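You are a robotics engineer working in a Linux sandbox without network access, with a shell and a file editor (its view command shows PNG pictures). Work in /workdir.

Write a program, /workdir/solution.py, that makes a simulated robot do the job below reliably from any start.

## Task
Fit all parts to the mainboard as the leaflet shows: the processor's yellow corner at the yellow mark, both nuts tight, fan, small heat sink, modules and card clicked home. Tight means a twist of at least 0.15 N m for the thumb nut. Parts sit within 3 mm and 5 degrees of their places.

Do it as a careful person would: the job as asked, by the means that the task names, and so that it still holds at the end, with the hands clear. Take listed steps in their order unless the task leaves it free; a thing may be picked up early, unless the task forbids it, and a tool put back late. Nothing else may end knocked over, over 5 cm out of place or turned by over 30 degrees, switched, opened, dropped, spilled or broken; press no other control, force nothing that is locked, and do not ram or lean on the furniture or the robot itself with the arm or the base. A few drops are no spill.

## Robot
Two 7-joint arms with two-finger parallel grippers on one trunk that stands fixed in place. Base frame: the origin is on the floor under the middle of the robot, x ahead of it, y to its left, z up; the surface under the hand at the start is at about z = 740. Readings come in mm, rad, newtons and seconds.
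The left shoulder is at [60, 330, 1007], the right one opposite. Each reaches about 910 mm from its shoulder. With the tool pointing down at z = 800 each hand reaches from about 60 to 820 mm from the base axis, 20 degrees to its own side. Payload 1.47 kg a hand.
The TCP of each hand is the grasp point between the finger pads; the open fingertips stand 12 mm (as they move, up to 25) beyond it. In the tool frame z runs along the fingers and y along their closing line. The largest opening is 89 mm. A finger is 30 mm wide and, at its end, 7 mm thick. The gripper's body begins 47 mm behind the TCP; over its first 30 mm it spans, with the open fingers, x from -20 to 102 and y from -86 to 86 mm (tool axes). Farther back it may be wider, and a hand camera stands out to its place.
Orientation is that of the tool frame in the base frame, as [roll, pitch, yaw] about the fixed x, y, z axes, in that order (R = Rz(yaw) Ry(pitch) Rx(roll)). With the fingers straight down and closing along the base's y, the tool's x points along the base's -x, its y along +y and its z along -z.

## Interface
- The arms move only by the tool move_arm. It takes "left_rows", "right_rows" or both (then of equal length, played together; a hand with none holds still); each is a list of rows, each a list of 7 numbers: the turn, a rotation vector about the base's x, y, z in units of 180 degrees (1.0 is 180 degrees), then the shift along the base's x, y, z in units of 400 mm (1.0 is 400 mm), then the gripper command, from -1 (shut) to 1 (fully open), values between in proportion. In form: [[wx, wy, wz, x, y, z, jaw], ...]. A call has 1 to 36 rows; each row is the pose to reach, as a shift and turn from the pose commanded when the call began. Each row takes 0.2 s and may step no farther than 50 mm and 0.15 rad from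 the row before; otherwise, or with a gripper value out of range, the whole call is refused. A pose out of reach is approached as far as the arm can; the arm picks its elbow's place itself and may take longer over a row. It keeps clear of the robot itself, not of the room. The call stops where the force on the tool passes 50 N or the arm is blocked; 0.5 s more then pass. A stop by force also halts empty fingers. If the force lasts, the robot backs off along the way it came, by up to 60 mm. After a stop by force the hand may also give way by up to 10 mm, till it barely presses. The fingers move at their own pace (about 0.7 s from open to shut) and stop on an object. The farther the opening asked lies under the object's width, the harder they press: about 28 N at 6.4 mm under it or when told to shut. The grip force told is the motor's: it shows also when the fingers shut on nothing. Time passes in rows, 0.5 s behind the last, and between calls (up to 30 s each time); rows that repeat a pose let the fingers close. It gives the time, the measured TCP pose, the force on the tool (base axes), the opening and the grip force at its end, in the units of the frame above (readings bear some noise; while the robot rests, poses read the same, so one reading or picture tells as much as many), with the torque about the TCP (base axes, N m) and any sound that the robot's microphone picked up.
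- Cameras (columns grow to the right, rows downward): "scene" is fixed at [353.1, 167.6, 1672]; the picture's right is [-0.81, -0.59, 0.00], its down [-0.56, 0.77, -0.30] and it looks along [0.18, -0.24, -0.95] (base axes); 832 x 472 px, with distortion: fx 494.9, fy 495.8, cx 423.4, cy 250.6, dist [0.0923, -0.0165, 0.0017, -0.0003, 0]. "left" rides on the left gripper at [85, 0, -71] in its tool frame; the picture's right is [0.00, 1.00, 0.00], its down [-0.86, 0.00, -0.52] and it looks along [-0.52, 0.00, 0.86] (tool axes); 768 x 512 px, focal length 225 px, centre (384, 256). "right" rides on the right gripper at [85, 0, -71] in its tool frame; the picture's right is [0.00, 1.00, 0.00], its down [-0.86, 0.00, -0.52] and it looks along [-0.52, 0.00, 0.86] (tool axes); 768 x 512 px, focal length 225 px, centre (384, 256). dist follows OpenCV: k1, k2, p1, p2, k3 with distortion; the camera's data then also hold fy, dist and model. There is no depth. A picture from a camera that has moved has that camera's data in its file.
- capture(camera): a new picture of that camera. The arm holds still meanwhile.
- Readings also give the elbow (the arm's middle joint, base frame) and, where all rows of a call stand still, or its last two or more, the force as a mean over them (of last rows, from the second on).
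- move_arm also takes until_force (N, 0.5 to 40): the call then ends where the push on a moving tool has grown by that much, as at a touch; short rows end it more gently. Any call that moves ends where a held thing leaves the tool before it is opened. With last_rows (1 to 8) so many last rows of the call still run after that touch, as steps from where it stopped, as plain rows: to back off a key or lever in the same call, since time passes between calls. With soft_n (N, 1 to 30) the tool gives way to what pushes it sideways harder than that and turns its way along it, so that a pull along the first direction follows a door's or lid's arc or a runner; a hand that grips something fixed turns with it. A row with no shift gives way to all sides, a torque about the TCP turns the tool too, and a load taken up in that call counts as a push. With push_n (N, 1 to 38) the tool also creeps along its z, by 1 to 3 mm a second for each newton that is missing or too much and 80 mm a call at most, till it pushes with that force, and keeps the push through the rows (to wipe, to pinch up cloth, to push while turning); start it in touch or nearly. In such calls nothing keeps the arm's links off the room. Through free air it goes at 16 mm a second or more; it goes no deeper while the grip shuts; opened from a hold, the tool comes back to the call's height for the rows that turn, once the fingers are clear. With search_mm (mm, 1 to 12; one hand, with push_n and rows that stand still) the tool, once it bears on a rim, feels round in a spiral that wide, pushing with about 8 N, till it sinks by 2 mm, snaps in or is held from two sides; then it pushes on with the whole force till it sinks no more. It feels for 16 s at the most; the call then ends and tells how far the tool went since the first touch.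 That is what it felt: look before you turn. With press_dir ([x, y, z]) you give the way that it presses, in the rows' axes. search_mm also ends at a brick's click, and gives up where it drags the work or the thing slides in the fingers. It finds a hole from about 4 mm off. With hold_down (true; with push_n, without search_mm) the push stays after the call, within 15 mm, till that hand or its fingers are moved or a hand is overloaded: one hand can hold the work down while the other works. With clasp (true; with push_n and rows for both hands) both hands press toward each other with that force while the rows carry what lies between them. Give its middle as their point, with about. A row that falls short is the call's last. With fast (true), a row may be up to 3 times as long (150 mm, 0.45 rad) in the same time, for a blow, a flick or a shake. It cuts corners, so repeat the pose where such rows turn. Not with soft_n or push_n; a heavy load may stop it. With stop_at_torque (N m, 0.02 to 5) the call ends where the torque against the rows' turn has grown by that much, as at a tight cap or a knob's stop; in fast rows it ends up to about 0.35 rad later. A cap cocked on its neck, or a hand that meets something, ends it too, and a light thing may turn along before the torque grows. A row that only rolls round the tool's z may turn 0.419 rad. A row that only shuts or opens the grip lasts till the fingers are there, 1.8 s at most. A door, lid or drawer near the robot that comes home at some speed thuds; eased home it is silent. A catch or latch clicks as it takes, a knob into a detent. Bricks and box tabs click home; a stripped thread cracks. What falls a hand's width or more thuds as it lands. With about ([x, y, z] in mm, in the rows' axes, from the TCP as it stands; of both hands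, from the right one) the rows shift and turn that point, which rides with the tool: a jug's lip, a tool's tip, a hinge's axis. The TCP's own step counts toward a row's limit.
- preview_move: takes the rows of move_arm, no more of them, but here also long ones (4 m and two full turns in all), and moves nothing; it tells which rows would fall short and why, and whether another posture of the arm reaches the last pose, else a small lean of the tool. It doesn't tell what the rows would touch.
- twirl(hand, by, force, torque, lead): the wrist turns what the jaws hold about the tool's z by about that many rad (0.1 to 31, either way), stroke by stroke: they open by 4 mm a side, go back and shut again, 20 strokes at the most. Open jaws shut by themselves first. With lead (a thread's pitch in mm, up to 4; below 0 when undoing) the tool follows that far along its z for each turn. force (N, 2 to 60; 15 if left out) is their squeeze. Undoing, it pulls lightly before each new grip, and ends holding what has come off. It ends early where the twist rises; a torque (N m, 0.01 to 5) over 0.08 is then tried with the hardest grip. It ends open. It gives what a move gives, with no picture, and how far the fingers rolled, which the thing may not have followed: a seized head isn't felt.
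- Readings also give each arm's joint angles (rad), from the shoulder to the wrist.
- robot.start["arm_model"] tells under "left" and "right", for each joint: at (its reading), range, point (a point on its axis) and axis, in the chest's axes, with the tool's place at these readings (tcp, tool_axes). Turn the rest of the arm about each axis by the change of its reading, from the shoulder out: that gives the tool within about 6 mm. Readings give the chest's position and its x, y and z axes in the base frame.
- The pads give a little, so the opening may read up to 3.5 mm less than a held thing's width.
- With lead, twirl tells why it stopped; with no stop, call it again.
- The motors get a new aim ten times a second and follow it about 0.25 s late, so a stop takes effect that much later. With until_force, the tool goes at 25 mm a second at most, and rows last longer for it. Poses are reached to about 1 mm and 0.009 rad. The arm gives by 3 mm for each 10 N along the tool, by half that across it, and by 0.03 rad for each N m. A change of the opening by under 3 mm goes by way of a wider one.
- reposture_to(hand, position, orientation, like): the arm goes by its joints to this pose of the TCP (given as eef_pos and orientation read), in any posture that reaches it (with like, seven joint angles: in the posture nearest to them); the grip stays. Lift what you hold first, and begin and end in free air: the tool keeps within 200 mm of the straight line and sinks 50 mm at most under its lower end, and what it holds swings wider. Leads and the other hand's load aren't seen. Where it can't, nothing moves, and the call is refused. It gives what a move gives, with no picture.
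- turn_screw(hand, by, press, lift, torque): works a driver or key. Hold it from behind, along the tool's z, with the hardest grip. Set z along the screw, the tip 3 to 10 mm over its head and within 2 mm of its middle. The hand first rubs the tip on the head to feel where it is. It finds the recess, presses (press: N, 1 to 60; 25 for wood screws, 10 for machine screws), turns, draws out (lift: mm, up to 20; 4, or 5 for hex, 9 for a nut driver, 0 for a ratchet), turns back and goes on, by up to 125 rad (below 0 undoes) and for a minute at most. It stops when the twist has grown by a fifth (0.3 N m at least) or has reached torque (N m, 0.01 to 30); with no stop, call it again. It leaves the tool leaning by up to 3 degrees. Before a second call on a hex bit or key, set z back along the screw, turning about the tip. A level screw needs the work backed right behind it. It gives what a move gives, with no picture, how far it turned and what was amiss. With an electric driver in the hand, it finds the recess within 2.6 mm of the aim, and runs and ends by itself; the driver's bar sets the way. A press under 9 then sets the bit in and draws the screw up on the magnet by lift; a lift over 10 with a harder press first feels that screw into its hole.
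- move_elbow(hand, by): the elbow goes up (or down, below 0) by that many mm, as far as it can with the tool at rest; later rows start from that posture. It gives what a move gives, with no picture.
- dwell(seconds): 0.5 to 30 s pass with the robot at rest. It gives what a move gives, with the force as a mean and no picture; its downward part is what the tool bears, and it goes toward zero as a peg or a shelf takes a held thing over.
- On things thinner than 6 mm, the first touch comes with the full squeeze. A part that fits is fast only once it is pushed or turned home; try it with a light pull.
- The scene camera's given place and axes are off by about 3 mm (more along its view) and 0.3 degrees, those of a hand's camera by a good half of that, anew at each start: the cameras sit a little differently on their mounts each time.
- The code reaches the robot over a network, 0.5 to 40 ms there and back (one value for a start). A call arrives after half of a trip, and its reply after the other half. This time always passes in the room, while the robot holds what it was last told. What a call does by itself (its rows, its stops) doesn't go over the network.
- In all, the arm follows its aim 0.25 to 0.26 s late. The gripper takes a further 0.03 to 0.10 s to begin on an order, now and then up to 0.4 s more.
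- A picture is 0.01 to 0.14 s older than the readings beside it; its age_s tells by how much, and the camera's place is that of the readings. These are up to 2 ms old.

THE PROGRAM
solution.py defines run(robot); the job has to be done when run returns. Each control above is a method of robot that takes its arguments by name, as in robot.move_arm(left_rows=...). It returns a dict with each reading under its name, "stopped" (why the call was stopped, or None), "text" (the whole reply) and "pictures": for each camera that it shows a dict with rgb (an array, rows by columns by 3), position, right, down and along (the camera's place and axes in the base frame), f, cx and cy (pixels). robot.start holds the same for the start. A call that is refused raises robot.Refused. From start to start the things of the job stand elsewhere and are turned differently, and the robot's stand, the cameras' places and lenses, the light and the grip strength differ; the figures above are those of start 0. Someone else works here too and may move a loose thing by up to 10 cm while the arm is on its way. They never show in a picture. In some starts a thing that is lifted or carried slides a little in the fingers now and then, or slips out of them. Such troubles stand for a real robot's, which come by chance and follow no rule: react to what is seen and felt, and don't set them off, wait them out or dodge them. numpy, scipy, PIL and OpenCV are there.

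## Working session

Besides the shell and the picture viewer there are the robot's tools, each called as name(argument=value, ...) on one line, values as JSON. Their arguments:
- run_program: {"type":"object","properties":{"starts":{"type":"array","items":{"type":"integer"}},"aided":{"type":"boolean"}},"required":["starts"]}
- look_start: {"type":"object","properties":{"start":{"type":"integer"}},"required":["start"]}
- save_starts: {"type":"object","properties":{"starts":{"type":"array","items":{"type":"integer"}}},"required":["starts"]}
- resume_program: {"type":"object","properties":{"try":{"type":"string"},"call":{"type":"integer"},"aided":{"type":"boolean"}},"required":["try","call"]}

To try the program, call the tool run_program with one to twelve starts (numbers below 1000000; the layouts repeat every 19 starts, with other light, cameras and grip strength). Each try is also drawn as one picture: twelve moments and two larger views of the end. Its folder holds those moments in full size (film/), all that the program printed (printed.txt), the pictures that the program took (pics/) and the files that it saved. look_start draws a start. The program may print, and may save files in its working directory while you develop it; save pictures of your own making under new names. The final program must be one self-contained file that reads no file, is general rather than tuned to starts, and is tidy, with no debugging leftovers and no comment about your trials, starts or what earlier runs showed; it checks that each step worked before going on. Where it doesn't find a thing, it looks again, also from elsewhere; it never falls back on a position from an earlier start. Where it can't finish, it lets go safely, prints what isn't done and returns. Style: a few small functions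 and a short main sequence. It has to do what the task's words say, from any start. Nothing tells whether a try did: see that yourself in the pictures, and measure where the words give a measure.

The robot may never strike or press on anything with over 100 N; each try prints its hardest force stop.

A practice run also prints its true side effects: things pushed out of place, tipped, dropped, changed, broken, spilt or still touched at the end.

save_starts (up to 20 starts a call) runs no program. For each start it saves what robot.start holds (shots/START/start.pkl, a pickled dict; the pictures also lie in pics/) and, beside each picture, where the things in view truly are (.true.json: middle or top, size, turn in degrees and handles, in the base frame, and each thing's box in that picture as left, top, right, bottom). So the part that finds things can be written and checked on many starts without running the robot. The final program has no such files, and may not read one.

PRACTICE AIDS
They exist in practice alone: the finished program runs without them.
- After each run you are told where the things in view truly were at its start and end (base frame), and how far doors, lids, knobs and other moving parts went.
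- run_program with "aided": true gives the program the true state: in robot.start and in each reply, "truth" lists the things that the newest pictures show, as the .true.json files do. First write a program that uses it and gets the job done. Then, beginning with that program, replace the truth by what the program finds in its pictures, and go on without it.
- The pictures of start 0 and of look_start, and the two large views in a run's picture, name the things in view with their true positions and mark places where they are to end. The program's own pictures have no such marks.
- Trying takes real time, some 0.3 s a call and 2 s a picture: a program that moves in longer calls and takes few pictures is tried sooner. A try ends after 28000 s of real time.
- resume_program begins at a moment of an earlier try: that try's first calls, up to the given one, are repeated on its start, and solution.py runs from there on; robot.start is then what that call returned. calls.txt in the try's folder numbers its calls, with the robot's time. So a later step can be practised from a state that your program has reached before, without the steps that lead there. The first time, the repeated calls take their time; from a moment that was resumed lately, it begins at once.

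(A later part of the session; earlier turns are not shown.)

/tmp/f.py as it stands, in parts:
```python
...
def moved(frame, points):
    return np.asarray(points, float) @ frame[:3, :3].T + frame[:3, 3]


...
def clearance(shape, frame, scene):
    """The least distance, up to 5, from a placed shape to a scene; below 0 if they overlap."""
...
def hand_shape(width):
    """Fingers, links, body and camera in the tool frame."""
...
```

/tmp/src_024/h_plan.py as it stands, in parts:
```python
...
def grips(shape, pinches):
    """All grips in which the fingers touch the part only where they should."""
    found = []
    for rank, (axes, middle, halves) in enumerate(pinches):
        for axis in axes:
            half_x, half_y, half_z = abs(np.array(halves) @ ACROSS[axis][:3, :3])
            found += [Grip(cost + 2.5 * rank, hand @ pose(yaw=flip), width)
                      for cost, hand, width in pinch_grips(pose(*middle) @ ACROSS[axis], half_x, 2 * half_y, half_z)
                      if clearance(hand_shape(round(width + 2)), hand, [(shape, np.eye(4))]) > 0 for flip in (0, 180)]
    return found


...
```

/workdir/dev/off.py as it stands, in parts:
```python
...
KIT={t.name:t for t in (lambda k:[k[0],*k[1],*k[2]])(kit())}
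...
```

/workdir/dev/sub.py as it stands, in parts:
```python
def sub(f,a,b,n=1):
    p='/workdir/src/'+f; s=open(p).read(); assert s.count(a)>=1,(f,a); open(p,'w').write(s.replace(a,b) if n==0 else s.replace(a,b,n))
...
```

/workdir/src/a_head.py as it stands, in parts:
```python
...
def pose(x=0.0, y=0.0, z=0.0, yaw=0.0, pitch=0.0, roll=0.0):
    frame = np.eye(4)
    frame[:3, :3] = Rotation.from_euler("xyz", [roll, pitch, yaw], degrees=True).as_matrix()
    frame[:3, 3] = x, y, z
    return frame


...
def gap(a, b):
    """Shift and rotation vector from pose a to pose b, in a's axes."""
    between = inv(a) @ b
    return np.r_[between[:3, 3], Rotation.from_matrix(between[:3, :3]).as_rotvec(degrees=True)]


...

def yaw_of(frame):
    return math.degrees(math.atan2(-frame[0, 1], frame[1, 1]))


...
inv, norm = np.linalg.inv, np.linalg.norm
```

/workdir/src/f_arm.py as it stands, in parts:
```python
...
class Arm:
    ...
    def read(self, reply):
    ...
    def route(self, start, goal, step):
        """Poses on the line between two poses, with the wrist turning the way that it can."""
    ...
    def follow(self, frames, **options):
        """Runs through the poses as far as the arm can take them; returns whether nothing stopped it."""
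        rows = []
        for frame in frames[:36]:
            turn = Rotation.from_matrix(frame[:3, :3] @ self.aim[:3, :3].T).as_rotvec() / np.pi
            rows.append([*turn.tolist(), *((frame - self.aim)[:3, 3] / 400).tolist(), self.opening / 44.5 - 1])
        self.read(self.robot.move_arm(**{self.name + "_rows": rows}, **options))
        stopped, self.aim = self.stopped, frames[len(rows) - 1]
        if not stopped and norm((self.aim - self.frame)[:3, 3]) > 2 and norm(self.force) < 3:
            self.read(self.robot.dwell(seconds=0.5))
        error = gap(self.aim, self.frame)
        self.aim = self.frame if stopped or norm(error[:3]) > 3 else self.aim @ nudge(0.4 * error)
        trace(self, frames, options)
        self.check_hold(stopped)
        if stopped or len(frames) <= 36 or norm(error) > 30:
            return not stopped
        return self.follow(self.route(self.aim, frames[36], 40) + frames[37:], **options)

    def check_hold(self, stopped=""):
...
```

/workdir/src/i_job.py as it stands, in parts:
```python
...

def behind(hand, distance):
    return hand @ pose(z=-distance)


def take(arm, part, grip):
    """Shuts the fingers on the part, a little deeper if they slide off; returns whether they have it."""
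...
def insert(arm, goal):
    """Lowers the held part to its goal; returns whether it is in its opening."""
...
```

```bash
cd /workdir; cat src/b_shape.py; grep -n "def hand_shape" -B12 -A22 src/*.py | cut -d- -f3- | head -80
```

```text
# ---------------------------------------------------------------- shapes

GREY, WHITE, STEEL = (165, 165, 160), (220, 212, 190), (205, 203, 197)
ALLOY, FINS = (140, 138, 133), (145, 143, 138)
DARK, BLACK, PITCH = (64, 64, 63), (48, 47, 47), (30, 32, 31)
GREEN, MOSS, YELLOW, BROWN = (52, 100, 58), (58, 88, 60), (232, 188, 50), (100, 62, 40)
BRASS, GOLD = (120, 90, 36), (185, 142, 52)
RED, ORANGE = (175, 48, 42), (228, 122, 60)
BLUE, SKY, NAVY = (42, 70, 132), (52, 88, 160), (42, 58, 108)


def prism(outline, low, high, colour, top=None):
    """A convex outline (anticlockwise) drawn out along z."""
    outline = np.array(outline, float)
    n = len(outline)
    corners = np.vstack([np.c_[outline, np.full(n, low)], np.c_[outline, np.full(n, high)]])
    sides = unit(np.roll(outline, -1, 0) - outline)
    normals = np.vstack([np.c_[sides[:, 1], -sides[:, 0], np.zeros(n)], [0, 0, -1], [0, 0, 1]])
    ring = [(i, (i + 1) % n) for i in range(n)]
    edges = ring + [(i + n, j + n) for i, j in ring] + [(i, i + n) for i in range(n)]
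    return corners, normals, np.array(edges), [colour] * (n + 1) + [top or colour]


def box(x, y, half_x, half_y, low, high, colour, bevel=0.0):
    signs = [(1, -1), (1, 1), (-1, 1), (-1, -1)]
    outline = [(x + a * half_x, y + b * half_y) for a, b in signs]
    if bevel:
        outline = [(x + a * (half_x - bevel * cut), y + b * (half_y - bevel * (1 - cut)))
                   for a, b in signs for cut in ((1, 0) if a * b < 0 else (0, 1))]
    return prism(outline, low, high, colour)


def disc(x, y, radius, low, high, colour, sides=12, top=None):
    angles = np.arange(sides) * 2 * np.pi / sides
    radius *= 3 / (1 + 2 * math.cos(math.pi / sides))
    return prism(np.c_[x + radius * np.cos(angles), y + radius * np.sin(angles)], low, high, colour, top)


class Shape:
    """Coloured convex solids in a thing's own frame, whose origin is under its middle."""

    def __init__(self, solids, shiny=False, rough=None):
        corners, normals, edges, colours = zip(*solids)
        self.shiny = shiny                              # whether it mirrors what is round it
        self.rough = Shape(rough) if rough else self    # a plainer stand-in for searching
        self.corners = np.vstack(corners)
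        self.normals = np.vstack(normals)
        self.offsets = np.hstack([(c @ n.T).max(0) for c, n in zip(corners, normals)])
        firsts = np.cumsum([0] + [len(c) for c in corners])
        self.edges = np.vstack([e + first for e, first in zip(edges, firsts)])
        counts = [len(n) for n in normals]
        self.first_face = np.cumsum([0] + counts[:-1])
        self.owner = np.repeat(np.arange(len(counts)), counts)
        self.colours = np.vstack(colours).astype(float)
        self.low, self.high = self.corners.min(0), self.corners.max(0)
        self.middle = (self.low + self.high) / 2
        self.dots = np.vstack([np.linspace(a, b, int(norm(b - a) / 7) + 2)[:-1]
                               for a, b in self.corners[self.edges]] + [self.corners])

    def distance(self, points, enough):
        """How far the nearest of the points is from the solids, up to `enough`; below 0 if inside."""
        points = points[((points > self.low - enough) & (points < self.high + enough)).all(1)]
        if not len(points):
            return enough
        return min(enough, np.maximum.reduceat(points @ self.normals.T - self.offsets, self.first_face, 1).min())

    def cast(self, frame, origin, rays):
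        """Range and number of the face that each ray meets first."""
        origin, rays = moved(inv(frame), origin), rays @ frame[:3, :3]
        ranges, faces = np.full(len(rays), np.inf), np.zeros(len(rays), int)
        walls = (np.array([self.low, self.high])[:, None] - origin) / (rays + 1e-12)
        near = np.flatnonzero(walls.min(0).max(1) <= walls.max(0).min(1))
        for some in np.array_split(near, len(near) // 2000 + 1):
            slope = (rays[some] @ self.normals.T + 1e-9).astype(np.float32)
            reach = (self.offsets - self.normals @ origin).astype(np.float32) / slope
            enter = np.where(slope < 0, reach, -np.inf)
            first = np.maximum.reduceat(enter, self.first_face, 1)
            last = np.minimum.reduceat(np.where(slope > 0, reach, np.inf), self.first_face, 1)
            first[(first > last) | (first < 0)] = np.inf
            ranges[some] = first.min(1)
            faces[some] = np.where(self.owner == first.argmin(1)[:, None], enter, -np.inf).argmax(1)
        return ranges, faces


def clearance(shape, frame, scene):
    """The least distance, up to 5, from a placed shape to a scene; below 0 if they overlap."""
    least = 5.0
    for other, other_frame in scene:
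        between = inv(other_frame) @ frame
        least = shape.distance(moved(inv(between), other.dots), other.distance(moved(between, shape.dots), least))
        if least < 0:
            break
    return least


def render(scene, origin, rays):
    """Range and colour along rays through a scene, a list of (shape, pose)."""
    ranges, colours = np.full(len(rays), np.inf), np.tile(np.array(GREY, float), (len(rays), 1))
    for shape, frame in scene:
        new_ranges, faces = shape.cast(frame, origin, rays)
        nearer = new_ranges < ranges
        shaded = shape.colours * (0.55 + 0.45 * np.clip(shape.normals @ frame[2, :3], 0, 1))[:, None]
        ranges[nearer], colours[nearer] = new_ranges[nearer], shaded[faces[nearer]]
    return ranges, colours


OPPONENT = np.array([[1 / 3, 1 / 3, 1 / 3], [1, -1, 0], [0.5, 0.5, -1]])
CLAW = (255, 0, 255)

Edges = collections.namedtuple("Edges", "points across change weights either_way")


def fingertip(width):
    """How far the fingertips stand beyond the TCP at an opening."""
    return 55 * math.sqrt(1 - ((width - 18) / 110) ** 2) - 30


@functools.cache
src/d_fit.py:17:def hand_shape(width):
    """Fingers, links, body and camera in the tool frame."""
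    tip, half = fingertip(width), width / 2
    solids = [box(7, 0, 30, 50, -77, -45, CLAW), box(0, 0, 50, 55, -220, -77, CLAW),
              box(84, 0, 22, 30, -110, -47, CLAW)]
    finger = [(0, 0), (7, 0), (13, -30), (0, -37)]
    link = [(13, -30), (42, -58), (42, -90), (10, -90), (3, -37)]
    for side, outline in itertools.product((1, -1), (finger, link)):
        outline = [(side * (half + y), tip + z) for y, z in outline][::-side]
        corners, normals, edges, colour = prism(outline, -15.5, 15.5, CLAW)
        solids.append((corners[:, [2, 0, 1]], normals[:, [2, 0, 1]], edges, colour))
    return Shape(solids)


class View:
    """One picture of a hand camera, with the camera's pose and the hand that hides part of it."""

    def __init__(self, picture, arm):
        self.image = (picture["rgb"] * arm.gain).astype(np.float32)
        self.hand, self.camera = arm.frame, arm.frame @ arm.mount
        self.focal, self.centre = picture["f"], np.array([picture["cx"], picture["cy"]]) - 0.5
        self.hidden = [(hand_shape(round(arm.width)), arm.frame)]
```

```bash
cd /workdir; cat dev/sub.py; cat dev/build.sh dev/final.py dev/res.sh; sed -n 1,40p dev/off.py
```

```text
def sub(f,a,b,n=1):
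    p='/workdir/src/'+f; s=open(p).read(); assert s.count(a)>=1,(f,a); open(p,'w').write(s.replace(a,b) if n==0 else s.replace(a,b,n))
def cut(f,a,b,new):
    p='/workdir/src/'+f; s=open(p).read(); i=s.index(a); j=s.index(b,i) if b else len(s); open(p,'w').write(s[:i]+new+s[j:])
#!/bin/sh
cd /workdir; cat src/*.py dev/trace.py $1 > solution.py; python3 -m py_compile solution.py && wc -l solution.py
"""Builds the final program: the sources without the lines that only log."""
import glob, re, sys
text = ''.join(open(f).read() for f in sorted(glob.glob('/workdir/src/*.py')))
lines = [l for l in text.split('\n') if not re.match(r"\s*(note\(|trace\(|_T\[)", l)]
text = '\n'.join(lines)
assert not re.search(r'\b(note|trace|truth_of|told|desc)\(|_T\[', text)
open(sys.argv[1] if len(sys.argv) > 1 else '/workdir/solution.py', 'w').write(text)
compile(text, 'solution.py', 'exec')
print(len(lines), 'lines; longest', max(map(len, lines)), '; over 120:', sum(len(l) > 120 for l in lines))
#!/bin/bash
# usage: res.sh RUN [starts]
r=$1; shift
for d in $(ls -dv /workdir/runs/${r}_start*); do s=${d##*start}; if [ $# -gt 0 ] && [[ ! " $* " =~ " $s " ]]; then continue; fi
echo -n "[$s] "; grep -h 'RESULT' $d/log.txt | sed -E 's/ *RESULT //; s/first /1/; s/second /2/; s/thumb nut/nut/; s/ heat sink//; s/memory module/mem/; s/ module//; s/processor/cpu/; s/clock //; s/video //' | python3 -c "
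import sys,re
o=[]
for l in sys.stdin:
    l=l.strip(); m=re.match(r'insert (\S+) \[(.*)\] (\w+)',l)
    if m:
        e=[float(x) for x in m[2].split()]; ok=m[3]=='True' or (m[1] in('cpu','large','1nut','2nut','cell') and e[2]<1.5 and abs(e[0])+abs(e[1])<3)
        if not ok: o.append(f'{m[1]}({e[0]:.1f},{e[1]:.1f},{e[2]:.1f})')
        else: o.append(m[1][:2])
    elif l.startswith('screw'): o.append('T' if 'True' in l else 't')
    elif l.startswith('press_down'): o.append('pd'+l.split()[-2][0]+l.split()[-1])
    else: o.append('<'+l[:60]+'>')
print(' '.join(o))"; done
import sys,glob,pickle,time,types; sys.path.insert(0,'/workdir/dev')
for _f in sorted(glob.glob('/workdir/src/[a-z]_*.py')): exec(compile(open(_f).read(),_f,'exec'))
from PIL import Image
from geo import tile,gam
np.set_printoptions(precision=2,suppress=True,linewidth=190)
def note(*a): print(' ',*a)
def desc(T): return f"{T[:3,3].round(1)} yaw {yaw_of(T):.1f} tilt {gap(pose(*T[:3,3],yaw_of(T)),T)[3:5].round(1)}"
def loadv(f,gain=None,mount=None):
    d=pickle.load(open(f,'rb')); p=dict(rgb=cv2.imdecode(d['jpg'],1),f=d['f'],cx=d['cx'],cy=d['cy'])
    a=types.SimpleNamespace(frame=d['frame'],mount=d['mount'] if mount is None else mount,gain=d['gain'] if gain is None else gain,width=d['width'],name=d['name'])
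    v=View(p,a); v.d=d; v.arm=a; v.truth=d['truth']; return v
LAY=pickle.load(open('/workdir/dev/layouts.pkl','rb'))
def true_pose(start,name,k=0,z=740):
    c,y=LAY[start%19][name][k]; return pose(c[0],c[1],z,y)
def overlay(shape,frame,v,others=(),size=400,pad=14):
    E=visible_edges(shape,frame,v,list(others)); pts=E.points
    px=v.project(moved(frame,shape.corners)); lo=np.clip(px.min(0)-pad,0,[767,511]); hi=np.clip(px.max(0)+pad,0,[767,511])
    s=size/max(max(hi-lo),20); M=np.array([[s,0,-lo[0]*s],[0,s,-lo[1]*s]])
    im=gam(np.clip(cv2.warpAffine(v.image,M,(size,size),flags=cv2.INTER_CUBIC),0,255),0.7)
    if len(pts):
        p=v.project(moved(frame,pts)); o_,s_=edge_peaks(edge_evidence(v,p,E,2.5),2.5); off,good=o_[:,4],s_[:,4]>0
        for q,o,g in zip((p-lo)*s,off,good): cv2.circle(im,tuple(int(round(a)) for a in q),1,(0,255,255) if g and abs(o)<1 else (255,0,255),-1)
    return im
def shot(v,s=1,g=0.8): return cv2.resize(gam(np.clip(v.image,0,255),g),None,fx=s,fy=s,interpolation=cv2.INTER_AREA)
CAL2={'right':np.array([1.082,-0.719,-0.312,0.016,-0.034,0.063]),'left':np.array([0.76,0.16,-0.346,0.072,-0.007,-0.008])}
def load2(pat,run='/workdir/runs/003_start2/'):
    out=[]
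    for f in sorted(glob.glob(run+pat)):
        rep,cap=pickle.load(open(f,'rb')); (n,p),=cap['pictures'].items()
        T=pose(*rep[n+'_eef_pos'],*np.degrees(rep[n+'_orientation'])[::-1])
        a=types.SimpleNamespace(frame=T,mount=LENS@pose(roll=-0.07)@nudge(CAL2[n]),gain=np.array([1.02,1.04,1.08]),width=rep[n+'_gripper_width'],name=n)
        v=View(p,a); v.name=f.split('/')[-1]; v.truth=cap.get('truth'); out.append(v)
    return out
B2=pose(564.87,-24.99,740,-95.31); PH2=pose(465.29,-194.93,740,-94.92); CH2=pose(509.6,141.1,740,-90.44)
KIT={t.name:t for t in (lambda k:[k[0],*k[1],*k[2]])(kit())}
def V(run,st,i): return loadv(f'/workdir/runs/{run:03d}_start{st}/v{i:03d}.pkl')
def known(v): return {n:f for n,f,b in v.d['things'] if f is not None}
def scene_of(v,*wo): return [(KIT[n].shape,f) for n,f in known(v).items() if n not in wo]
def tru(v,name):
    th=v.truth['things'] if isinstance(v.truth,dict) else v.truth
```

```bash
cd /workdir; cat > /tmp/p.py <<'EOF'
import sys; sys.path.insert(0,'/workdir/dev')
from sub import *
sub('f_arm.py','''        if stopped or len(frames) <= 36 or norm(error) > 30:
            return not stopped
        return self.follow(self.route(self.aim, frames[36], 40) + frames[37:], **options)
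''','''        rest = [] if stopped or norm(error) > 30 else frames[36:]
        if "left the tool" in stopped:    # a thing that the empty fingers only touched
            rest = frames[np.argmin([norm(gap(frame, self.frame)) for frame in frames]):]
        return self.follow(self.route(self.aim, rest[0], 40) + rest[1:], **options) if rest else not stopped
''')
sub('i_job.py','''def behind(hand, distance):
    return hand @ pose(z=-distance)


''','')
sub('a_head.py','''def yaw_of(frame):''','''def behind(hand, distance):
    return hand @ pose(z=-distance)


def yaw_of(frame):''')
sub('h_plan.py','''@functools.cache
def grips(shape, pinches):
    """All grips in which the fingers touch the part only where they should."""
    found = []
''','''@functools.cache
def grips(shape, pinches):
    """All grips in which the fingers touch the part only where they should, also on their way in."""
    def free(hand, width):
        return all(clearance(hand_shape(round(width + 2)), behind(hand, distance), [(shape, np.eye(4))]) > 0
                   for distance in np.arange(0, 7, 1.4))

    found = []
''')
sub('h_plan.py','''                      if clearance(hand_shape(round(width + 2)), hand, [(shape, np.eye(4))]) > 0 for flip in (0, 180)]''','''                      if free(hand, width) for flip in (0, 180)]''')
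EOF
cat > /tmp/t.py <<'EOF'
exec(open('/workdir/dev/off.py').read())
for n,p in KIT.items():
    if isinstance(p,Part):
        t=time.time(); g=grips(p.shape,p.pinches); print(n,len(g),dict(collections.Counter(round(x.width) for x in g)),round(time.time()-t,1))
EOF
export OMP_NUM_THREADS=1; python3 /tmp/t.py; python3 /tmp/p.py; python3 /tmp/t.py
```

```text
processor 13608 {40: 9072, 7: 4536} 1.9
large heat sink 8320 {52: 8320} 2.0
first thumb nut 11830 {22: 4536, 9: 100, 12: 2658, 32: 4536} 2.7
second thumb nut 11830 {22: 4536, 9: 100, 12: 2658, 32: 4536} 0.0
fan 9072 {50: 4536, 15: 4536} 1.3
small heat sink 9072 {26: 4536, 18: 4536} 1.2
flash module 13608 {7: 4536, 27: 4536, 38: 4536} 2.1
clock cell 9072 {3: 4536, 20: 4536} 1.0
video card 14630 {6: 4536, 2: 4210, 26: 812, 23: 572, 58: 4500} 2.8
first memory module 8362 {6: 4198, 32: 4164} 1.2
second memory module 8362 {6: 4198, 32: 4164} 0.0
processor 13608 {40: 9072, 7: 4536} 6.7
large heat sink 8316 {52: 8316} 6.9
first thumb nut 11758 {22: 4536, 9: 88, 12: 2598, 32: 4536} 6.5
second thumb nut 11758 {22: 4536, 9: 88, 12: 2598, 32: 4536} 0.0
fan 9072 {50: 4536, 15: 4536} 4.1
small heat sink 9072 {26: 4536, 18: 4536} 4.1
flash module 13608 {7: 4536, 27: 4536, 38: 4536} 6.2
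clock cell 9072 {3: 4536, 20: 4536} 3.5
video card 14046 {6: 4536, 2: 4210, 26: 396, 23: 404, 58: 4500} 7.6
first memory module 8362 {6: 4198, 32: 4164} 4.0
second memory module 8362 {6: 4198, 32: 4164} 0.0
```

```bash
cd /workdir; cat > /tmp/p.py <<'EOF'
import sys; sys.path.insert(0,'/workdir/dev')
from sub import *
sub('h_plan.py','''        return all(clearance(hand_shape(round(width + 2)), behind(hand, distance), [(shape, np.eye(4))]) > 0
                   for distance in np.arange(0, 7, 1.4))
''','''        claw = hand_shape(round(width + 2))
        trail = claw.dots[claw.dots[:, 2] > 0] - np.linspace(0, 6, 5)[:, None, None] * (0, 0, 1)
        return shape.distance(moved(hand, np.vstack(trail)), 1) > 0 and clearance(claw, hand, [(shape, np.eye(4))]) > 0
''')
EOF
export OMP_NUM_THREADS=1; python3 /tmp/p.py; python3 /tmp/t.py; cat dev/trace.py
```

```text
processor 13608 {40: 9072, 7: 4536} 2.8
large heat sink 8316 {52: 8316} 1.6
first thumb nut 11786 {22: 4536, 9: 96, 12: 2618, 32: 4536} 2.5
second thumb nut 11786 {22: 4536, 9: 96, 12: 2618, 32: 4536} 0.0
fan 9072 {50: 4536, 15: 4536} 1.2
small heat sink 9072 {26: 4536, 18: 4536} 1.1
flash module 13608 {7: 4536, 27: 4536, 38: 4536} 1.6
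clock cell 9072 {3: 4536, 20: 4536} 1.6
video card 14046 {6: 4536, 2: 4210, 26: 396, 23: 404, 58: 4500} 3.3
first memory module 8362 {6: 4198, 32: 4164} 1.5
second memory module 8362 {6: 4198, 32: 4164} 0.0


import pickle as _pk, re
np.set_printoptions(precision=2, suppress=True, linewidth=200)
_T = {'n': 0, 'calls': 0, 'truth': None, 't': 0}
_LOG = open('log.txt', 'a', buffering=1)
def note(*a): print(' ', *a, file=_LOG)
def trace(a, frames, options):
    import sys
    f = sys._getframe(2)
    while f.f_code.co_name in ('go', 'travel', 'follow', 'jaws', 'shift'): f = f.f_back
    e = a.frame[:3, 3] - frames[-1][:3, 3]
    note(f"#{_T['calls']} {_T['t']:.0f}s {a.name[0]} {f.f_code.co_name} n{len(frames)} {options or ''} at {a.frame[:3,3].round(1)} e {e.round(1)} {gap(frames[-1], a.frame)[3:].round(1)} f {a.force.round(1)} w {a.width} q7 {_T[a.name][6]:.2f} tw {a.twist(a.frame):.0f} st {a.stretch(a.frame):.0f}", _T['heard'] or '', a.stopped[:60])
    if (norm(e) > 4 or norm(gap(frames[-1], a.frame)[3:]) > 3) and not options and len(frames) <= 36 or _T.get('verbose'):
        note('      joints', np.array(a.joints), 'text', ' | '.join(l for l in _T['text'].split('\n') if not re.match(r'(left|right|chest)[_ ]|time', l))[:500])
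def desc(T): return f"{T[:3,3].round(1)} yaw {yaw_of(T):.1f} tilt {gap(pose(*T[:3,3],yaw_of(T)),T)[3:5].round(1)}"
_read0 = Arm.read
def _read(s, rep):
    _T['t'] = rep['time']; _T['text'] = rep.get('text', ''); _T[s.name] = rep[s.name + '_joint angles']; _T['heard'] = rep.get('heard'); _T['calls'] += rep is not s.robot.start
    _read0(s, rep)
Arm.read = _read
def _look(s):
    s.read(s.robot.dwell(seconds=0.5)); s.check_hold()
    cap = s.robot.capture(camera=s.name); p = cap['pictures'][s.name]; _T['calls'] += 1; _T['n'] += 1
    v = View(p, s); v.id = _T['n']; v.truth = cap.get('truth')
    _T['truth'] = cap.get('truth')
    _pk.dump(dict(jpg=cv2.imencode('.png', p['rgb'])[1], f=p['f'], cx=p['cx'], cy=p['cy'], frame=s.frame, mount=s.mount, gain=s.gain, width=s.width, name=s.name, truth=cap.get('truth'), call=_T['calls'], things=[(t.name, t.frame if t.known else None, getattr(t.base, 'name', None)) for t in _T['bench'].things] if 'bench' in _T else None), open(f"v{_T['n']:03d}.pkl", 'wb'))
    note(f"#{_T['calls']} look v{_T['n']:03d}")
    return v
Arm.look = _look

def truth_of(thing):
    th = _T['truth']
    if not th: return ''
    th = th['things'] if isinstance(th, dict) else th
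    key = thing.name.replace('first ', '').replace('second ', '')
    c = [t for t in th if t['name'] == key or t['name'] == 'processor ' + key]
    if not c: return 'unseen'
    mid = moved(thing.frame, (thing.shape.low + thing.shape.high) / 2)
    t = min(c, key=lambda t: norm(mid - t['centre']))
    return f"truth-est {(np.array(t['centre']) - mid).round(1)} yaw {t.get('yaw')} tilt {t.get('tilt')}"

def told(h):
    hand = h.frame @ h.grip.hand; tip = (h.grip.hand @ pose(z=fingertip(h.grip.width)))[:3, 3]
    return f"[{h.arm.name[0]} {h.cost:.1f} w{h.grip.width:.0f} tip {tip.round(1)} tilt {tilt_of(hand):.0f} st {h.arm.stretch(hand):.0f} tw {h.arm.twist(hand):.0f}]"
```

```bash
cd /workdir; dev/build.sh; df -h /workdir | tail -1; du -sh runs
```

```text
1720 solution.py
/dev/vda        252G  6.2G   75G   8% /
4.7G	runs
```

run_program(starts=[194,195,196,197,198,199,200,201,202,203,204,205])

```text
start 194: the program ran to its end; ended at 792 s after 549 calls; force stops 0; side effects: none; picture: runs/027_start194/film.png
truly, at the start (base frame, mm): mainboard middle [544.0, 19.0, 762.0], turned -80.0 degrees; processor middle [448.0, -136.0, 761.0], turned -91.0 degrees; large heat sink middle [680.0, -174.0, 755.0], turned 3.0 degrees; clock cell middle [500.0, -135.0, 758.0], turned -91.0 degrees; thumb nut middle [439.0, -190.0, 764.0], turned -91.0 degrees; thumb nut middle [485.0, -191.0, 764.0], turned -91.0 degrees; processor fan middle [627.0, 181.0, 747.0], turned -25.0 degrees; small heat sink middle [721.0, 148.0, 749.0], turned -57.0 degrees; flash module middle [546.0, -163.0, 767.0], turned -91.0 degrees; video card middle [476.0, 162.0, 777.0], turned -4.0 degrees; memory module middle [481.0, 235.0, 764.0], turned -4.0 degrees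; memory module middle [479.0, 200.0, 764.0], turned -4.0 degrees; parts holder middle [492.0, -161.0, 751.0], turned -91.0 degrees; card holder middle [479.0, 200.0, 749.0], turned -94.0 degrees; blue lead middle [468.0, -323.0, 742.0]; blue plug middle [591.0, -284.0, 746.0], turned -90.0 degrees
truly, at the end (base frame, mm): mainboard middle [544.0, 19.0, 762.0], turned -80.0 degrees; large heat sink middle [561.0, 22.0, 782.0], turned 100.0 degrees; clock cell middle [588.0, 97.0, 766.0], turned -80.0 degrees; thumb nut middle [553.0, 72.0, 789.0], turned -148.0 degrees; thumb nut middle [571.0, -27.0, 790.0], turned 109.0 degrees; processor fan middle [561.0, 22.0, 800.0], turned -79.0 degrees; small heat sink middle [517.0, 81.0, 766.0], turned 10.0 degrees; flash module middle [613.0, -37.0, 776.0], turned -80.0 degrees; video card middle [612.0, 32.0, 787.0], turned -79.0 degrees; memory module middle [478.0, 7.0, 773.0], turned -80.0 degrees; memory module middle [503.0, 12.0, 773.0], turned -80.0 degrees; blue lead middle [468.0, -323.0, 742.0]; red lead middle [467.0, -437.0, 742.0]; card holder middle [479.0, 200.0, 749.0], turned -94.0 degrees; large red button middle [508.0, 460.0, 755.0], turned -90.0 degrees; parts holder middle [492.0, -161.0, 751.0], turned -91.0 degrees

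start 195: the program ran to its end; ended at 976 s after 718 calls; force stops 0; side effects: none; picture: runs/027_start195/film.png
truly, at the start (base frame, mm): mainboard middle [559.0, -33.0, 762.0], turned -99.0 degrees; processor middle [484.0, -184.0, 761.0], turned -88.0 degrees; large heat sink middle [698.0, -228.0, 755.0], turned 131.0 degrees; clock cell middle [536.0, -181.0, 758.0], turned -88.0 degrees; thumb nut middle [477.0, -238.0, 764.0], turned -88.0 degrees; thumb nut middle [523.0, -237.0, 764.0], turned -88.0 degrees; processor fan middle [618.0, 135.0, 747.0], turned 126.0 degrees; small heat sink middle [738.0, 63.0, 749.0], turned -83.0 degrees; flash module middle [583.0, -205.0, 767.0], turned -88.0 degrees; video card middle [481.0, 105.0, 777.0], turned -1.0 degrees; memory module middle [482.0, 178.0, 764.0], turned -1.0 degrees; memory module middle [482.0, 143.0, 764.0], turned -1.0 degrees; card holder middle [482.0, 143.0, 749.0], turned -91.0 degrees; parts holder middle [529.0, -207.0, 751.0], turned -88.0 degrees; blue lead middle [468.0, -373.0, 742.0]; blue plug middle [591.0, -334.0, 746.0], turned -90.0 degrees
truly, at the end (base frame, mm): mainboard middle [558.0, -32.0, 762.0], turned -98.0 degrees; large heat sink middle [576.0, -33.0, 782.0], turned 82.0 degrees; clock cell middle [625.0, 27.0, 766.0], turned -98.0 degrees; thumb nut middle [583.0, 15.0, 789.0], turned 62.0 degrees; thumb nut middle [569.0, -84.0, 790.0], turned 125.0 degrees; processor fan middle [576.0, -33.0, 800.0], turned 172.0 degrees; small heat sink middle [553.0, 36.0, 766.0], turned -8.0 degrees; flash module middle [605.0, -107.0, 776.0], turned -99.0 degrees; video card middle [626.0, -41.0, 786.0], turned -98.0 degrees; memory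 module middle [492.0, -22.0, 773.0], turned -98.0 degrees; memory module middle [515.0, -26.0, 774.0], turned -99.0 degrees; blue lead middle [468.0, -373.0, 742.0]; parts holder middle [528.0, -207.0, 751.0], turned -88.0 degrees; large green button middle [568.0, 410.0, 755.0], turned -90.0 degrees; blue plug middle [591.0, -334.0, 746.0], turned -90.0 degrees; red lead middle [467.0, -487.0, 742.0]

start 196: the program ran to its end; ended at 965 s after 607 calls; force stops 0; side effects: none; picture: runs/027_start196/film.png
truly, at the start (base frame, mm): mainboard middle [600.0, -29.0, 762.0], turned -86.0 degrees; processor middle [421.0, -209.0, 761.0], turned -80.0 degrees; large heat sink middle [659.0, -221.0, 755.0], turned -137.0 degrees; clock cell middle [471.0, -198.0, 758.0], turned -80.0 degrees; thumb nut middle [422.0, -264.0, 764.0], turned -80.0 degrees; thumb nut middle [467.0, -256.0, 764.0], turned -80.0 degrees; processor fan middle [734.0, 161.0, 747.0], turned 95.0 degrees; small heat sink middle [741.0, 25.0, 749.0], turned 78.0 degrees; flash module middle [521.0, -216.0, 767.0], turned -80.0 degrees; video card middle [484.0, 118.0, 777.0], turned -3.0 degrees; memory module middle [488.0, 190.0, 764.0], turned -3.0 degrees; memory module middle [486.0, 155.0, 764.0], turned -3.0 degrees; parts holder middle [468.0, -225.0, 751.0], turned -80.0 degrees; card holder middle [486.0, 156.0, 749.0], turned -93.0 degrees; blue lead middle [468.0, -373.0, 742.0]; blue plug middle [591.0, -334.0, 746.0], turned -90.0 degrees
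truly, at the end (base frame, mm): mainboard middle [594.0, -24.0, 762.0], turned -84.0 degrees; large heat sink middle [613.0, -21.0, 782.0], turned -84.0 degrees; clock cell middle [644.0, 51.0, 766.0], turned -84.0 degrees; thumb nut middle [607.0, 28.0, 789.0], turned -74.0 degrees; thumb nut middle [618.0, -72.0, 790.0], turned 83.0 degrees; processor fan middle [613.0, -21.0, 800.0], turned -175.0 degrees; small heat sink middle [572.0, 40.0, 766.0], turned 96.0 degrees; flash module middle [659.0, -85.0, 776.0], turned -84.0 degrees; video card middle [663.0, -16.0, 786.0], turned -84.0 degrees; memory module middle [528.0, -32.0, 774.0], turned -84.0 degrees; memory module middle [552.0, -29.0, 773.0], turned -84.0 degrees; blue lead middle [468.0, -373.0, 742.0]; parts holder middle [468.0, -225.0, 751.0], turned -80.0 degrees; large green button middle [568.0, 410.0, 755.0], turned -90.0 degrees; red lead middle [467.0, -487.0, 742.0]; blue plug middle [591.0, -334.0, 746.0], turned -90.0 degrees
Looking again, because the processor slipped out of the fingers.
Looking again, because the processor slipped out of the fingers.
Looking again, because the clock cell slipped out of the fingers.

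start 197: the program ran to its end; ended at 762 s after 548 calls; force stops 0; side effects: none; picture: runs/027_start197/film.png
truly, at the start (base frame, mm): mainboard middle [588.0, -36.0, 762.0], turned -91.0 degrees; processor middle [446.0, -191.0, 761.0], turned -98.0 degrees; large heat sink middle [680.0, -213.0, 755.0], turned 79.0 degrees; clock cell middle [497.0, -196.0, 758.0], turned -98.0 degrees; thumb nut middle [430.0, -243.0, 764.0], turned -98.0 degrees; thumb nut middle [476.0, -250.0, 764.0], turned -98.0 degrees; processor fan middle [699.0, 161.0, 747.0], turned -7.0 degrees; small heat sink middle [657.0, 86.0, 749.0], turned -74.0 degrees; flash module middle [539.0, -228.0, 767.0], turned -98.0 degrees; video card middle [528.0, 103.0, 777.0], turned -9.0 degrees; memory module middle [539.0, 175.0, 764.0], turned -9.0 degrees; memory module middle [534.0, 140.0, 764.0], turned -9.0 degrees; parts holder middle [486.0, -221.0, 751.0], turned -98.0 degrees; card holder middle [534.0, 141.0, 749.0], turned -99.0 degrees; blue lead middle [468.0, -373.0, 742.0]; blue plug middle [591.0, -334.0, 746.0], turned -90.0 degrees
truly, at the end (base frame, mm): mainboard middle [588.0, -37.0, 762.0], turned -91.0 degrees; large heat sink middle [605.0, -36.0, 782.0], turned 90.0 degrees; clock cell middle [647.0, 31.0, 766.0], turned -91.0 degrees; thumb nut middle [607.0, 13.0, 789.0], turned 42.0 degrees; thumb nut middle [605.0, -87.0, 790.0], turned 169.0 degrees; processor fan middle [605.0, -36.0, 800.0], turned 89.0 degrees; small heat sink middle [574.0, 29.0, 766.0], turned -90.0 degrees; flash module middle [645.0, -106.0, 776.0], turned -91.0 degrees; video card middle [657.0, -38.0, 786.0], turned -91.0 degrees; memory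 module middle [521.0, -36.0, 773.0], turned -91.0 degrees; memory module middle [545.0, -36.0, 773.0], turned -91.0 degrees; blue lead middle [468.0, -373.0, 742.0]; large red button middle [508.0, 410.0, 755.0], turned -90.0 degrees; parts holder middle [486.0, -222.0, 751.0], turned -98.0 degrees; large blue button middle [508.0, 470.0, 755.0], turned -90.0 degrees; large green button middle [568.0, 410.0, 755.0], turned -90.0 degrees

start 198: the program ran to its end; ended at 823 s after 640 calls; force stops 0; side effects: none; picture: runs/027_start198/film.png
truly, at the start (base frame, mm): mainboard middle [662.0, 80.0, 762.0], turned -92.0 degrees; processor middle [539.0, -97.0, 761.0], turned -71.0 degrees; large heat sink middle [781.0, -74.0, 755.0], turned -163.0 degrees; clock cell middle [588.0, -78.0, 758.0], turned -71.0 degrees; thumb nut middle [549.0, -150.0, 764.0], turned -71.0 degrees; thumb nut middle [592.0, -136.0, 764.0], turned -71.0 degrees; processor fan middle [788.0, 231.0, 747.0], turned -162.0 degrees; small heat sink middle [723.0, 213.0, 749.0], turned 179.0 degrees; flash module middle [640.0, -88.0, 767.0], turned -71.0 degrees; video card middle [597.0, 219.0, 777.0], turned -8.0 degrees; memory module middle [607.0, 291.0, 764.0], turned -8.0 degrees; memory module middle [602.0, 256.0, 764.0], turned -8.0 degrees; card holder middle [602.0, 257.0, 749.0], turned -98.0 degrees; parts holder middle [589.0, -105.0, 751.0], turned -71.0 degrees; blue lead middle [568.0, -273.0, 742.0]; large red button middle [608.0, 510.0, 755.0], turned -90.0 degrees
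truly, at the end (base frame, mm): mainboard middle [661.0, 85.0, 762.0], turned -92.0 degrees; large heat sink middle [680.0, 85.0, 782.0], turned -92.0 degrees; clock cell middle [722.0, 150.0, 766.0], turned -92.0 degrees; thumb nut middle [681.0, 134.0, 789.0], turned -20.0 degrees; thumb nut middle [677.0, 34.0, 790.0], turned 116.0 degrees; processor fan middle [680.0, 85.0, 800.0], turned 179.0 degrees; small heat sink middle [649.0, 151.0, 766.0], turned 177.0 degrees; flash module middle [716.0, 14.0, 775.0], turned -92.0 degrees; video card middle [730.0, 82.0, 786.0], turned -92.0 degrees; memory module middle [594.0, 88.0, 773.0], turned -92.0 degrees; memory module middle [619.0, 87.0, 773.0], turned -93.0 degrees; blue lead middle [568.0, -273.0, 742.0]; red lead middle [567.0, -387.0, 742.0]; card holder middle [603.0, 256.0, 749.0], turned -98.0 degrees; blue plug middle [691.0, -312.0, 746.0], turned -90.0 degrees; red plug middle [691.0, -348.0, 746.0], turned -90.0 degrees

start 199: the program ran to its end; ended at 950 s after 693 calls; force stops 0; side effects: none; picture: runs/027_start199/film.png
truly, at the start (base frame, mm): mainboard middle [624.0, 24.0, 762.0], turned -92.0 degrees; processor middle [504.0, -170.0, 761.0], turned -97.0 degrees; large heat sink middle [711.0, -166.0, 755.0], turned 38.0 degrees; clock cell middle [556.0, -174.0, 758.0], turned -97.0 degrees; thumb nut middle [489.0, -223.0, 764.0], turned -97.0 degrees; thumb nut middle [535.0, -228.0, 764.0], turned -97.0 degrees; processor fan middle [744.0, 211.0, 747.0], turned 102.0 degrees; small heat sink middle [791.0, -11.0, 749.0], turned 158.0 degrees; flash module middle [598.0, -206.0, 767.0], turned -97.0 degrees; video card middle [613.0, 175.0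, 777.0], turned -1.0 degrees; memory module middle [614.0, 248.0, 764.0], turned -1.0 degrees; memory module middle [614.0, 213.0, 764.0], turned -1.0 degrees; parts holder middle [545.0, -199.0, 751.0], turned -97.0 degrees; blue lead middle [517.0, -323.0, 742.0]; blue plug middle [640.0, -284.0, 746.0], turned -90.0 degrees; card holder middle [614.0, 213.0, 749.0], turned -91.0 degrees
truly, at the end (base frame, mm): mainboard middle [620.0, 25.0, 762.0], turned -92.0 degrees; large heat sink middle [637.0, 24.0, 782.0], turned 88.0 degrees; clock cell middle [680.0, 90.0, 766.0], turned -92.0 degrees; thumb nut middle [640.0, 74.0, 789.0], turned -110.0 degrees; thumb nut middle [636.0, -26.0, 790.0], turned 177.0 degrees; processor fan middle [637.0, 24.0, 801.0], turned 178.0 degrees; small heat sink middle [607.0, 91.0, 766.0], turned 178.0 degrees; flash module middle [675.0, -45.0, 776.0], turned -92.0 degrees; video card middle [689.0, 22.0, 787.0], turned -92.0 degrees; memory module middle [553.0, 28.0, 773.0], turned -92.0 degrees; memory module middle [577.0, 27.0, 773.0], turned -92.0 degrees; blue lead middle [517.0, -323.0, 742.0]; red lead middle [517.0, -438.0, 742.0]; parts holder middle [545.0, -199.0, 751.0], turned -97.0 degrees; large red button middle [558.0, 460.0, 755.0], turned -90.0 degrees; card holder middle [613.0, 214.0, 749.0], turned -90.0 degrees

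start 200: the program ran to its end; ended at 808 s after 566 calls; force stops 0; side effects: none; picture: runs/027_start200/film.png
truly, at the start (base frame, mm): mainboard middle [597.0, 58.0, 762.0], turned -86.0 degrees; processor middle [504.0, -95.0, 761.0], turned -84.0 degrees; large heat sink middle [756.0, 6.0, 755.0], turned 107.0 degrees; clock cell middle [556.0, -87.0, 758.0], turned -84.0 degrees; thumb nut middle [502.0, -149.0, 764.0], turned -84.0 degrees; thumb nut middle [548.0, -144.0, 764.0], turned -84.0 degrees; processor fan middle [771.0, 231.0, 747.0], turned 26.0 degrees; small heat sink middle [783.0, 167.0, 749.0], turned 2.0 degrees; flash module middle [604.0, -108.0, 767.0], turned -84.0 degrees; video card middle [601.0, 214.0, 777.0], turned -8.0 degrees; memory module middle [611.0, 286.0, 764.0], turned -8.0 degrees; memory module middle [606.0, 251.0, 764.0], turned -8.0 degrees; parts holder middle [551.0, -114.0, 751.0], turned -84.0 degrees; card holder middle [606.0, 252.0, 749.0], turned -98.0 degrees; blue lead middle [517.0, -273.0, 742.0]; blue plug middle [640.0, -234.0, 746.0], turned -90.0 degrees
truly, at the end (base frame, mm): mainboard middle [596.0, 57.0, 762.0], turned -86.0 degrees; large heat sink middle [613.0, 60.0, 782.0], turned 94.0 degrees; clock cell middle [649.0, 129.0, 766.0], turned -86.0 degrees; thumb nut middle [611.0, 109.0, 789.0], turned 75.0 degrees; thumb nut middle [618.0, 9.0, 790.0], turned 81.0 degrees; processor fan middle [614.0, 59.0, 799.0], turned 94.0 degrees; small heat sink middle [577.0, 122.0, 766.0], turned 4.0 degrees; flash module middle [659.0, -6.0, 776.0], turned -86.0 degrees; video card middle [666.0, 63.0, 786.0], turned -86.0 degrees; memory module middle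 [529.0, 52.0, 773.0], turned -86.0 degrees; memory module middle [553.0, 54.0, 773.0], turned -86.0 degrees; blue lead middle [517.0, -273.0, 742.0]; red lead middle [517.0, -388.0, 742.0]; card holder middle [606.0, 252.0, 749.0], turned -98.0 degrees; blue plug middle [640.0, -312.0, 746.0], turned -90.0 degrees; red plug middle [640.0, -349.0, 746.0], turned -90.0 degrees

start 201: the program ran to its end; ended at 758 s after 548 calls; force stops 0; side effects: none; picture: runs/027_start201/film.png
truly, at the start (base frame, mm): mainboard middle [597.0, -83.0, 762.0], turned -98.0 degrees; processor middle [423.0, -249.0, 761.0], turned -96.0 degrees; large heat sink middle [739.0, -269.0, 755.0], turned -98.0 degrees; clock cell middle [474.0, -252.0, 758.0], turned -96.0 degrees; thumb nut middle [409.0, -302.0, 764.0], turned -96.0 degrees; thumb nut middle [455.0, -307.0, 764.0], turned -96.0 degrees; processor fan middle [733.0, 116.0, 747.0], turned 38.0 degrees; small heat sink middle [753.0, -22.0, 749.0], turned 71.0 degrees; flash module middle [518.0, -282.0, 767.0], turned -96.0 degrees; video card middle [581.0, 59.0, 777.0], turned -4.0 degrees; memory module middle [586.0, 132.0, 764.0], turned -4.0 degrees; memory module middle [584.0, 97.0, 764.0], turned -4.0 degrees; card holder middle [584.0, 97.0, 749.0], turned -94.0 degrees; parts holder middle [464.0, -277.0, 751.0], turned -96.0 degrees; large red button middle [508.0, 360.0, 755.0], turned -90.0 degrees; large green button middle [568.0, 360.0, 755.0], turned -90.0 degrees
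truly, at the end (base frame, mm): mainboard middle [597.0, -84.0, 762.0], turned -98.0 degrees; large heat sink middle [614.0, -86.0, 782.0], turned -98.0 degrees; clock cell middle [664.0, -24.0, 766.0], turned -98.0 degrees; thumb nut middle [621.0, -37.0, 789.0], turned -30.0 degrees; thumb nut middle [607.0, -136.0, 790.0], turned 151.0 degrees; processor fan middle [614.0, -86.0, 800.0], turned 172.0 degrees; small heat sink middle [591.0, -16.0, 766.0], turned 83.0 degrees; flash module middle [644.0, -160.0, 776.0], turned -98.0 degrees; video card middle [665.0, -94.0, 787.0], turned -98.0 degrees; memory module middle [530.0, -74.0, 773.0], turned -98.0 degrees; memory module middle [554.0, -78.0, 773.0], turned -98.0 degrees; parts holder middle [464.0, -277.0, 751.0], turned -96.0 degrees; blue lead middle [468.0, -423.0, 742.0]; blue plug middle [591.0, -384.0, 746.0], turned -90.0 degrees; large white button middle [628.0, 360.0, 755.0], turned -90.0 degrees; red lead middle [467.0, -537.0, 742.0]

start 202: the program ran to its end; ended at 749 s after 540 calls; force stops 0; side effects: none; picture: runs/027_start202/film.png
truly, at the start (base frame, mm): mainboard middle [566.0, -16.0, 762.0], turned -90.0 degrees; processor middle [457.0, -175.0, 761.0], turned -78.0 degrees; large heat sink middle [676.0, -199.0, 755.0], turned -92.0 degrees; clock cell middle [508.0, -162.0, 758.0], turned -78.0 degrees; thumb nut middle [460.0, -230.0, 764.0], turned -78.0 degrees; thumb nut middle [505.0, -220.0, 764.0], turned -78.0 degrees; processor fan middle [732.0, 124.0, 747.0], turned 153.0 degrees; small heat sink middle [736.0, 17.0, 749.0], turned -45.0 degrees; flash module middle [558.0, -179.0, 767.0], turned -78.0 degrees; video card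 middle [521.0, 105.0, 777.0], turned -3.0 degrees; memory module middle [525.0, 178.0, 764.0], turned -3.0 degrees; memory module middle [523.0, 143.0, 764.0], turned -3.0 degrees; card holder middle [523.0, 144.0, 749.0], turned -93.0 degrees; parts holder middle [505.0, -190.0, 751.0], turned -78.0 degrees; large red button middle [508.0, 410.0, 755.0], turned -90.0 degrees; blue lead middle [468.0, -373.0, 742.0]
truly, at the end (base frame, mm): mainboard middle [563.0, -13.0, 762.0], turned -89.0 degrees; large heat sink middle [581.0, -12.0, 782.0], turned -89.0 degrees; clock cell middle [619.0, 57.0, 766.0], turned -89.0 degrees; thumb nut middle [580.0, 37.0, 789.0], turned 5.0 degrees; thumb nut middle [582.0, -63.0, 790.0], turned 136.0 degrees; processor fan middle [580.0, -12.0, 799.0], turned -90.0 degrees; small heat sink middle [547.0, 52.0, 766.0], turned 1.0 degrees; flash module middle [623.0, -80.0, 776.0], turned -89.0 degrees; video card middle [633.0, -12.0, 786.0], turned -89.0 degrees; memory module middle [496.0, -15.0, 773.0], turned -89.0 degrees; memory module middle [520.0, -14.0, 773.0], turned -89.0 degrees; blue lead middle [468.0, -373.0, 742.0]; large red button middle [508.0, 410.0, 755.0], turned -90.0 degrees; parts holder middle [505.0, -190.0, 751.0], turned -78.0 degrees; red lead middle [467.0, -487.0, 742.0]; blue plug middle [591.0, -334.0, 746.0], turned -90.0 degrees

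start 203: the program ran to its end; ended at 813 s after 571 calls; force stops 0; side effects: none; picture: runs/027_start203/film.png
truly, at the start (base frame, mm): mainboard middle [550.0, -37.0, 762.0], turned -94.0 degrees; processor middle [499.0, -203.0, 761.0], turned -82.0 degrees; large heat sink middle [712.0, -212.0, 755.0], turned 175.0 degrees; clock cell middle [550.0, -194.0, 758.0], turned -82.0 degrees; thumb nut middle [498.0, -257.0, 764.0], turned -82.0 degrees; thumb nut middle [544.0, -251.0, 764.0], turned -82.0 degrees; processor fan middle [730.0, 156.0, 747.0], turned 87.0 degrees; small heat sink middle [605.0, 147.0, 749.0], turned -134.0 degrees; flash module middle [599.0, -213.0, 767.0], turned -82.0 degrees; video card middle [465.0, 106.0, 777.0], turned 5.0 degrees; memory module middle [460.0, 179.0, 764.0], turned 5.0 degrees; memory module middle [462.0, 144.0, 764.0], turned 5.0 degrees; parts holder middle [546.0, -221.0, 751.0], turned -82.0 degrees; card holder middle [462.0, 144.0, 749.0], turned -85.0 degrees; blue plug middle [591.0, -334.0, 746.0], turned -90.0 degrees; blue lead middle [468.0, -373.0, 742.0]
truly, at the end (base frame, mm): mainboard middle [545.0, -36.0, 762.0], turned -93.0 degrees; large heat sink middle [564.0, -37.0, 782.0], turned -93.0 degrees; clock cell middle [607.0, 29.0, 766.0], turned -93.0 degrees; thumb nut middle [566.0, 13.0, 789.0], turned -21.0 degrees; thumb nut middle [560.0, -87.0, 790.0], turned 23.0 degrees; processor fan middle [564.0, -36.0, 800.0], turned 178.0 degrees; small heat sink middle [534.0, 30.0, 766.0], turned -94.0 degrees; flash module middle [598.0, -108.0, 776.0], turned -93.0 degrees; video card middle [614.0, -40.0, 786.0], turned -93.0 degrees; memory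 module middle [478.0, -32.0, 773.0], turned -93.0 degrees; memory module middle [503.0, -34.0, 773.0], turned -93.0 degrees; blue lead middle [468.0, -373.0, 742.0]; large red button middle [508.0, 410.0, 755.0], turned -90.0 degrees; large blue button middle [508.0, 470.0, 755.0], turned -90.0 degrees; parts holder middle [547.0, -221.0, 751.0], turned -82.0 degrees; large green button middle [568.0, 410.0, 755.0], turned -90.0 degrees

start 204: the program ran to its end; ended at 808 s after 591 calls; force stops 0; side effects: none; picture: runs/027_start204/film.png
truly, at the start (base frame, mm): mainboard middle [582.0, 8.0, 762.0], turned -89.0 degrees; processor middle [461.0, -139.0, 761.0], turned -94.0 degrees; large heat sink middle [712.0, -128.0, 755.0], turned -178.0 degrees; clock cell middle [513.0, -140.0, 758.0], turned -94.0 degrees; thumb nut middle [450.0, -193.0, 764.0], turned -94.0 degrees; thumb nut middle [495.0, -195.0, 764.0], turned -94.0 degrees; processor fan middle [630.0, 191.0, 747.0], turned -52.0 degrees; small heat sink middle [737.0, 21.0, 749.0], turned -42.0 degrees; flash module middle [557.0, -169.0, 767.0], turned -94.0 degrees; video card middle [455.0, 155.0, 777.0], turned -10.0 degrees; memory module middle [467.0, 226.0, 764.0], turned -10.0 degrees; memory module middle [462.0, 192.0, 764.0], turned -10.0 degrees; card holder middle [462.0, 192.0, 749.0], turned -100.0 degrees; blue plug middle [591.0, -284.0, 746.0], turned -90.0 degrees; parts holder middle [503.0, -166.0, 751.0], turned -94.0 degrees; blue plug middle [591.0, -362.0, 746.0], turned -90.0 degrees
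truly, at the end (base frame, mm): mainboard middle [582.0, 7.0, 762.0], turned -89.0 degrees; large heat sink middle [599.0, 7.0, 782.0], turned -89.0 degrees; clock cell middle [638.0, 76.0, 766.0], turned -89.0 degrees; thumb nut middle [598.0, 57.0, 789.0], turned -162.0 degrees; thumb nut middle [601.0, -43.0, 790.0], turned 99.0 degrees; processor fan middle [598.0, 7.0, 801.0], turned 1.0 degrees; small heat sink middle [565.0, 72.0, 766.0], turned 1.0 degrees; flash module middle [641.0, -60.0, 776.0], turned -89.0 degrees; video card middle [651.0, 8.0, 786.0], turned -89.0 degrees; memory module middle [514.0, 5.0, 773.0], turned -89.0 degrees; memory module middle [539.0, 6.0, 773.0], turned -89.0 degrees; blue lead middle [468.0, -323.0, 742.0]; red lead middle [467.0, -437.0, 742.0]; card holder middle [461.0, 192.0, 749.0], turned -100.0 degrees; large red button middle [508.0, 460.0, 755.0], turned -90.0 degrees; parts holder middle [504.0, -166.0, 751.0], turned -94.0 degrees

start 205: the program ran to its end; ended at 947 s after 646 calls; force stops 0; side effects: none; picture: runs/027_start205/film.png
truly, at the start (base frame, mm): mainboard middle [553.0, -38.0, 762.0], turned -86.0 degrees; processor middle [426.0, -197.0, 761.0], turned -108.0 degrees; large heat sink middle [658.0, -251.0, 755.0], turned -34.0 degrees; clock cell middle [476.0, -211.0, 758.0], turned -108.0 degrees; thumb nut middle [402.0, -246.0, 764.0], turned -108.0 degrees; thumb nut middle [446.0, -260.0, 764.0], turned -108.0 degrees; processor fan middle [705.0, 161.0, 747.0], turned 82.0 degrees; small heat sink middle [689.0, 45.0, 749.0], turned 43.0 degrees; flash module middle [512.0, -250.0, 767.0], turned -108.0 degrees; video card middle [465.0,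 90.0, 777.0], turned 3.0 degrees; memory module middle [460.0, 163.0, 764.0], turned 3.0 degrees; memory module middle [463.0, 128.0, 764.0], turned 3.0 degrees; blue plug middle [591.0, -334.0, 746.0], turned -90.0 degrees; parts holder middle [460.0, -234.0, 751.0], turned -108.0 degrees; blue plug middle [591.0, -412.0, 746.0], turned -90.0 degrees; blue lead middle [468.0, -373.0, 742.0]
truly, at the end (base frame, mm): mainboard middle [552.0, -38.0, 762.0], turned -86.0 degrees; large heat sink middle [569.0, -37.0, 782.0], turned -86.0 degrees; clock cell middle [605.0, 34.0, 766.0], turned -86.0 degrees; thumb nut middle [567.0, 13.0, 789.0], turned 19.0 degrees; thumb nut middle [573.0, -87.0, 790.0], turned -154.0 degrees; processor fan middle [569.0, -36.0, 800.0], turned -176.0 degrees; small heat sink middle [533.0, 27.0, 766.0], turned 94.0 degrees; flash module middle [614.0, -102.0, 776.0], turned -86.0 degrees; video card middle [621.0, -33.0, 786.0], turned -86.0 degrees; memory module middle [485.0, -42.0, 774.0], turned -86.0 degrees; memory module middle [509.0, -41.0, 774.0], turned -86.0 degrees; blue lead middle [468.0, -373.0, 742.0]; parts holder middle [459.0, -234.0, 751.0], turned -107.0 degrees; large red button middle [508.0, 410.0, 755.0], turned -90.0 degrees; large blue button middle [508.0, 470.0, 755.0], turned -90.0 degrees; large green button middle [568.0, 410.0, 755.0], turned -90.0 degrees
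Looking again, because the processor slipped out of the fingers.
Looking again, because the fan slipped out of the fingers.
```

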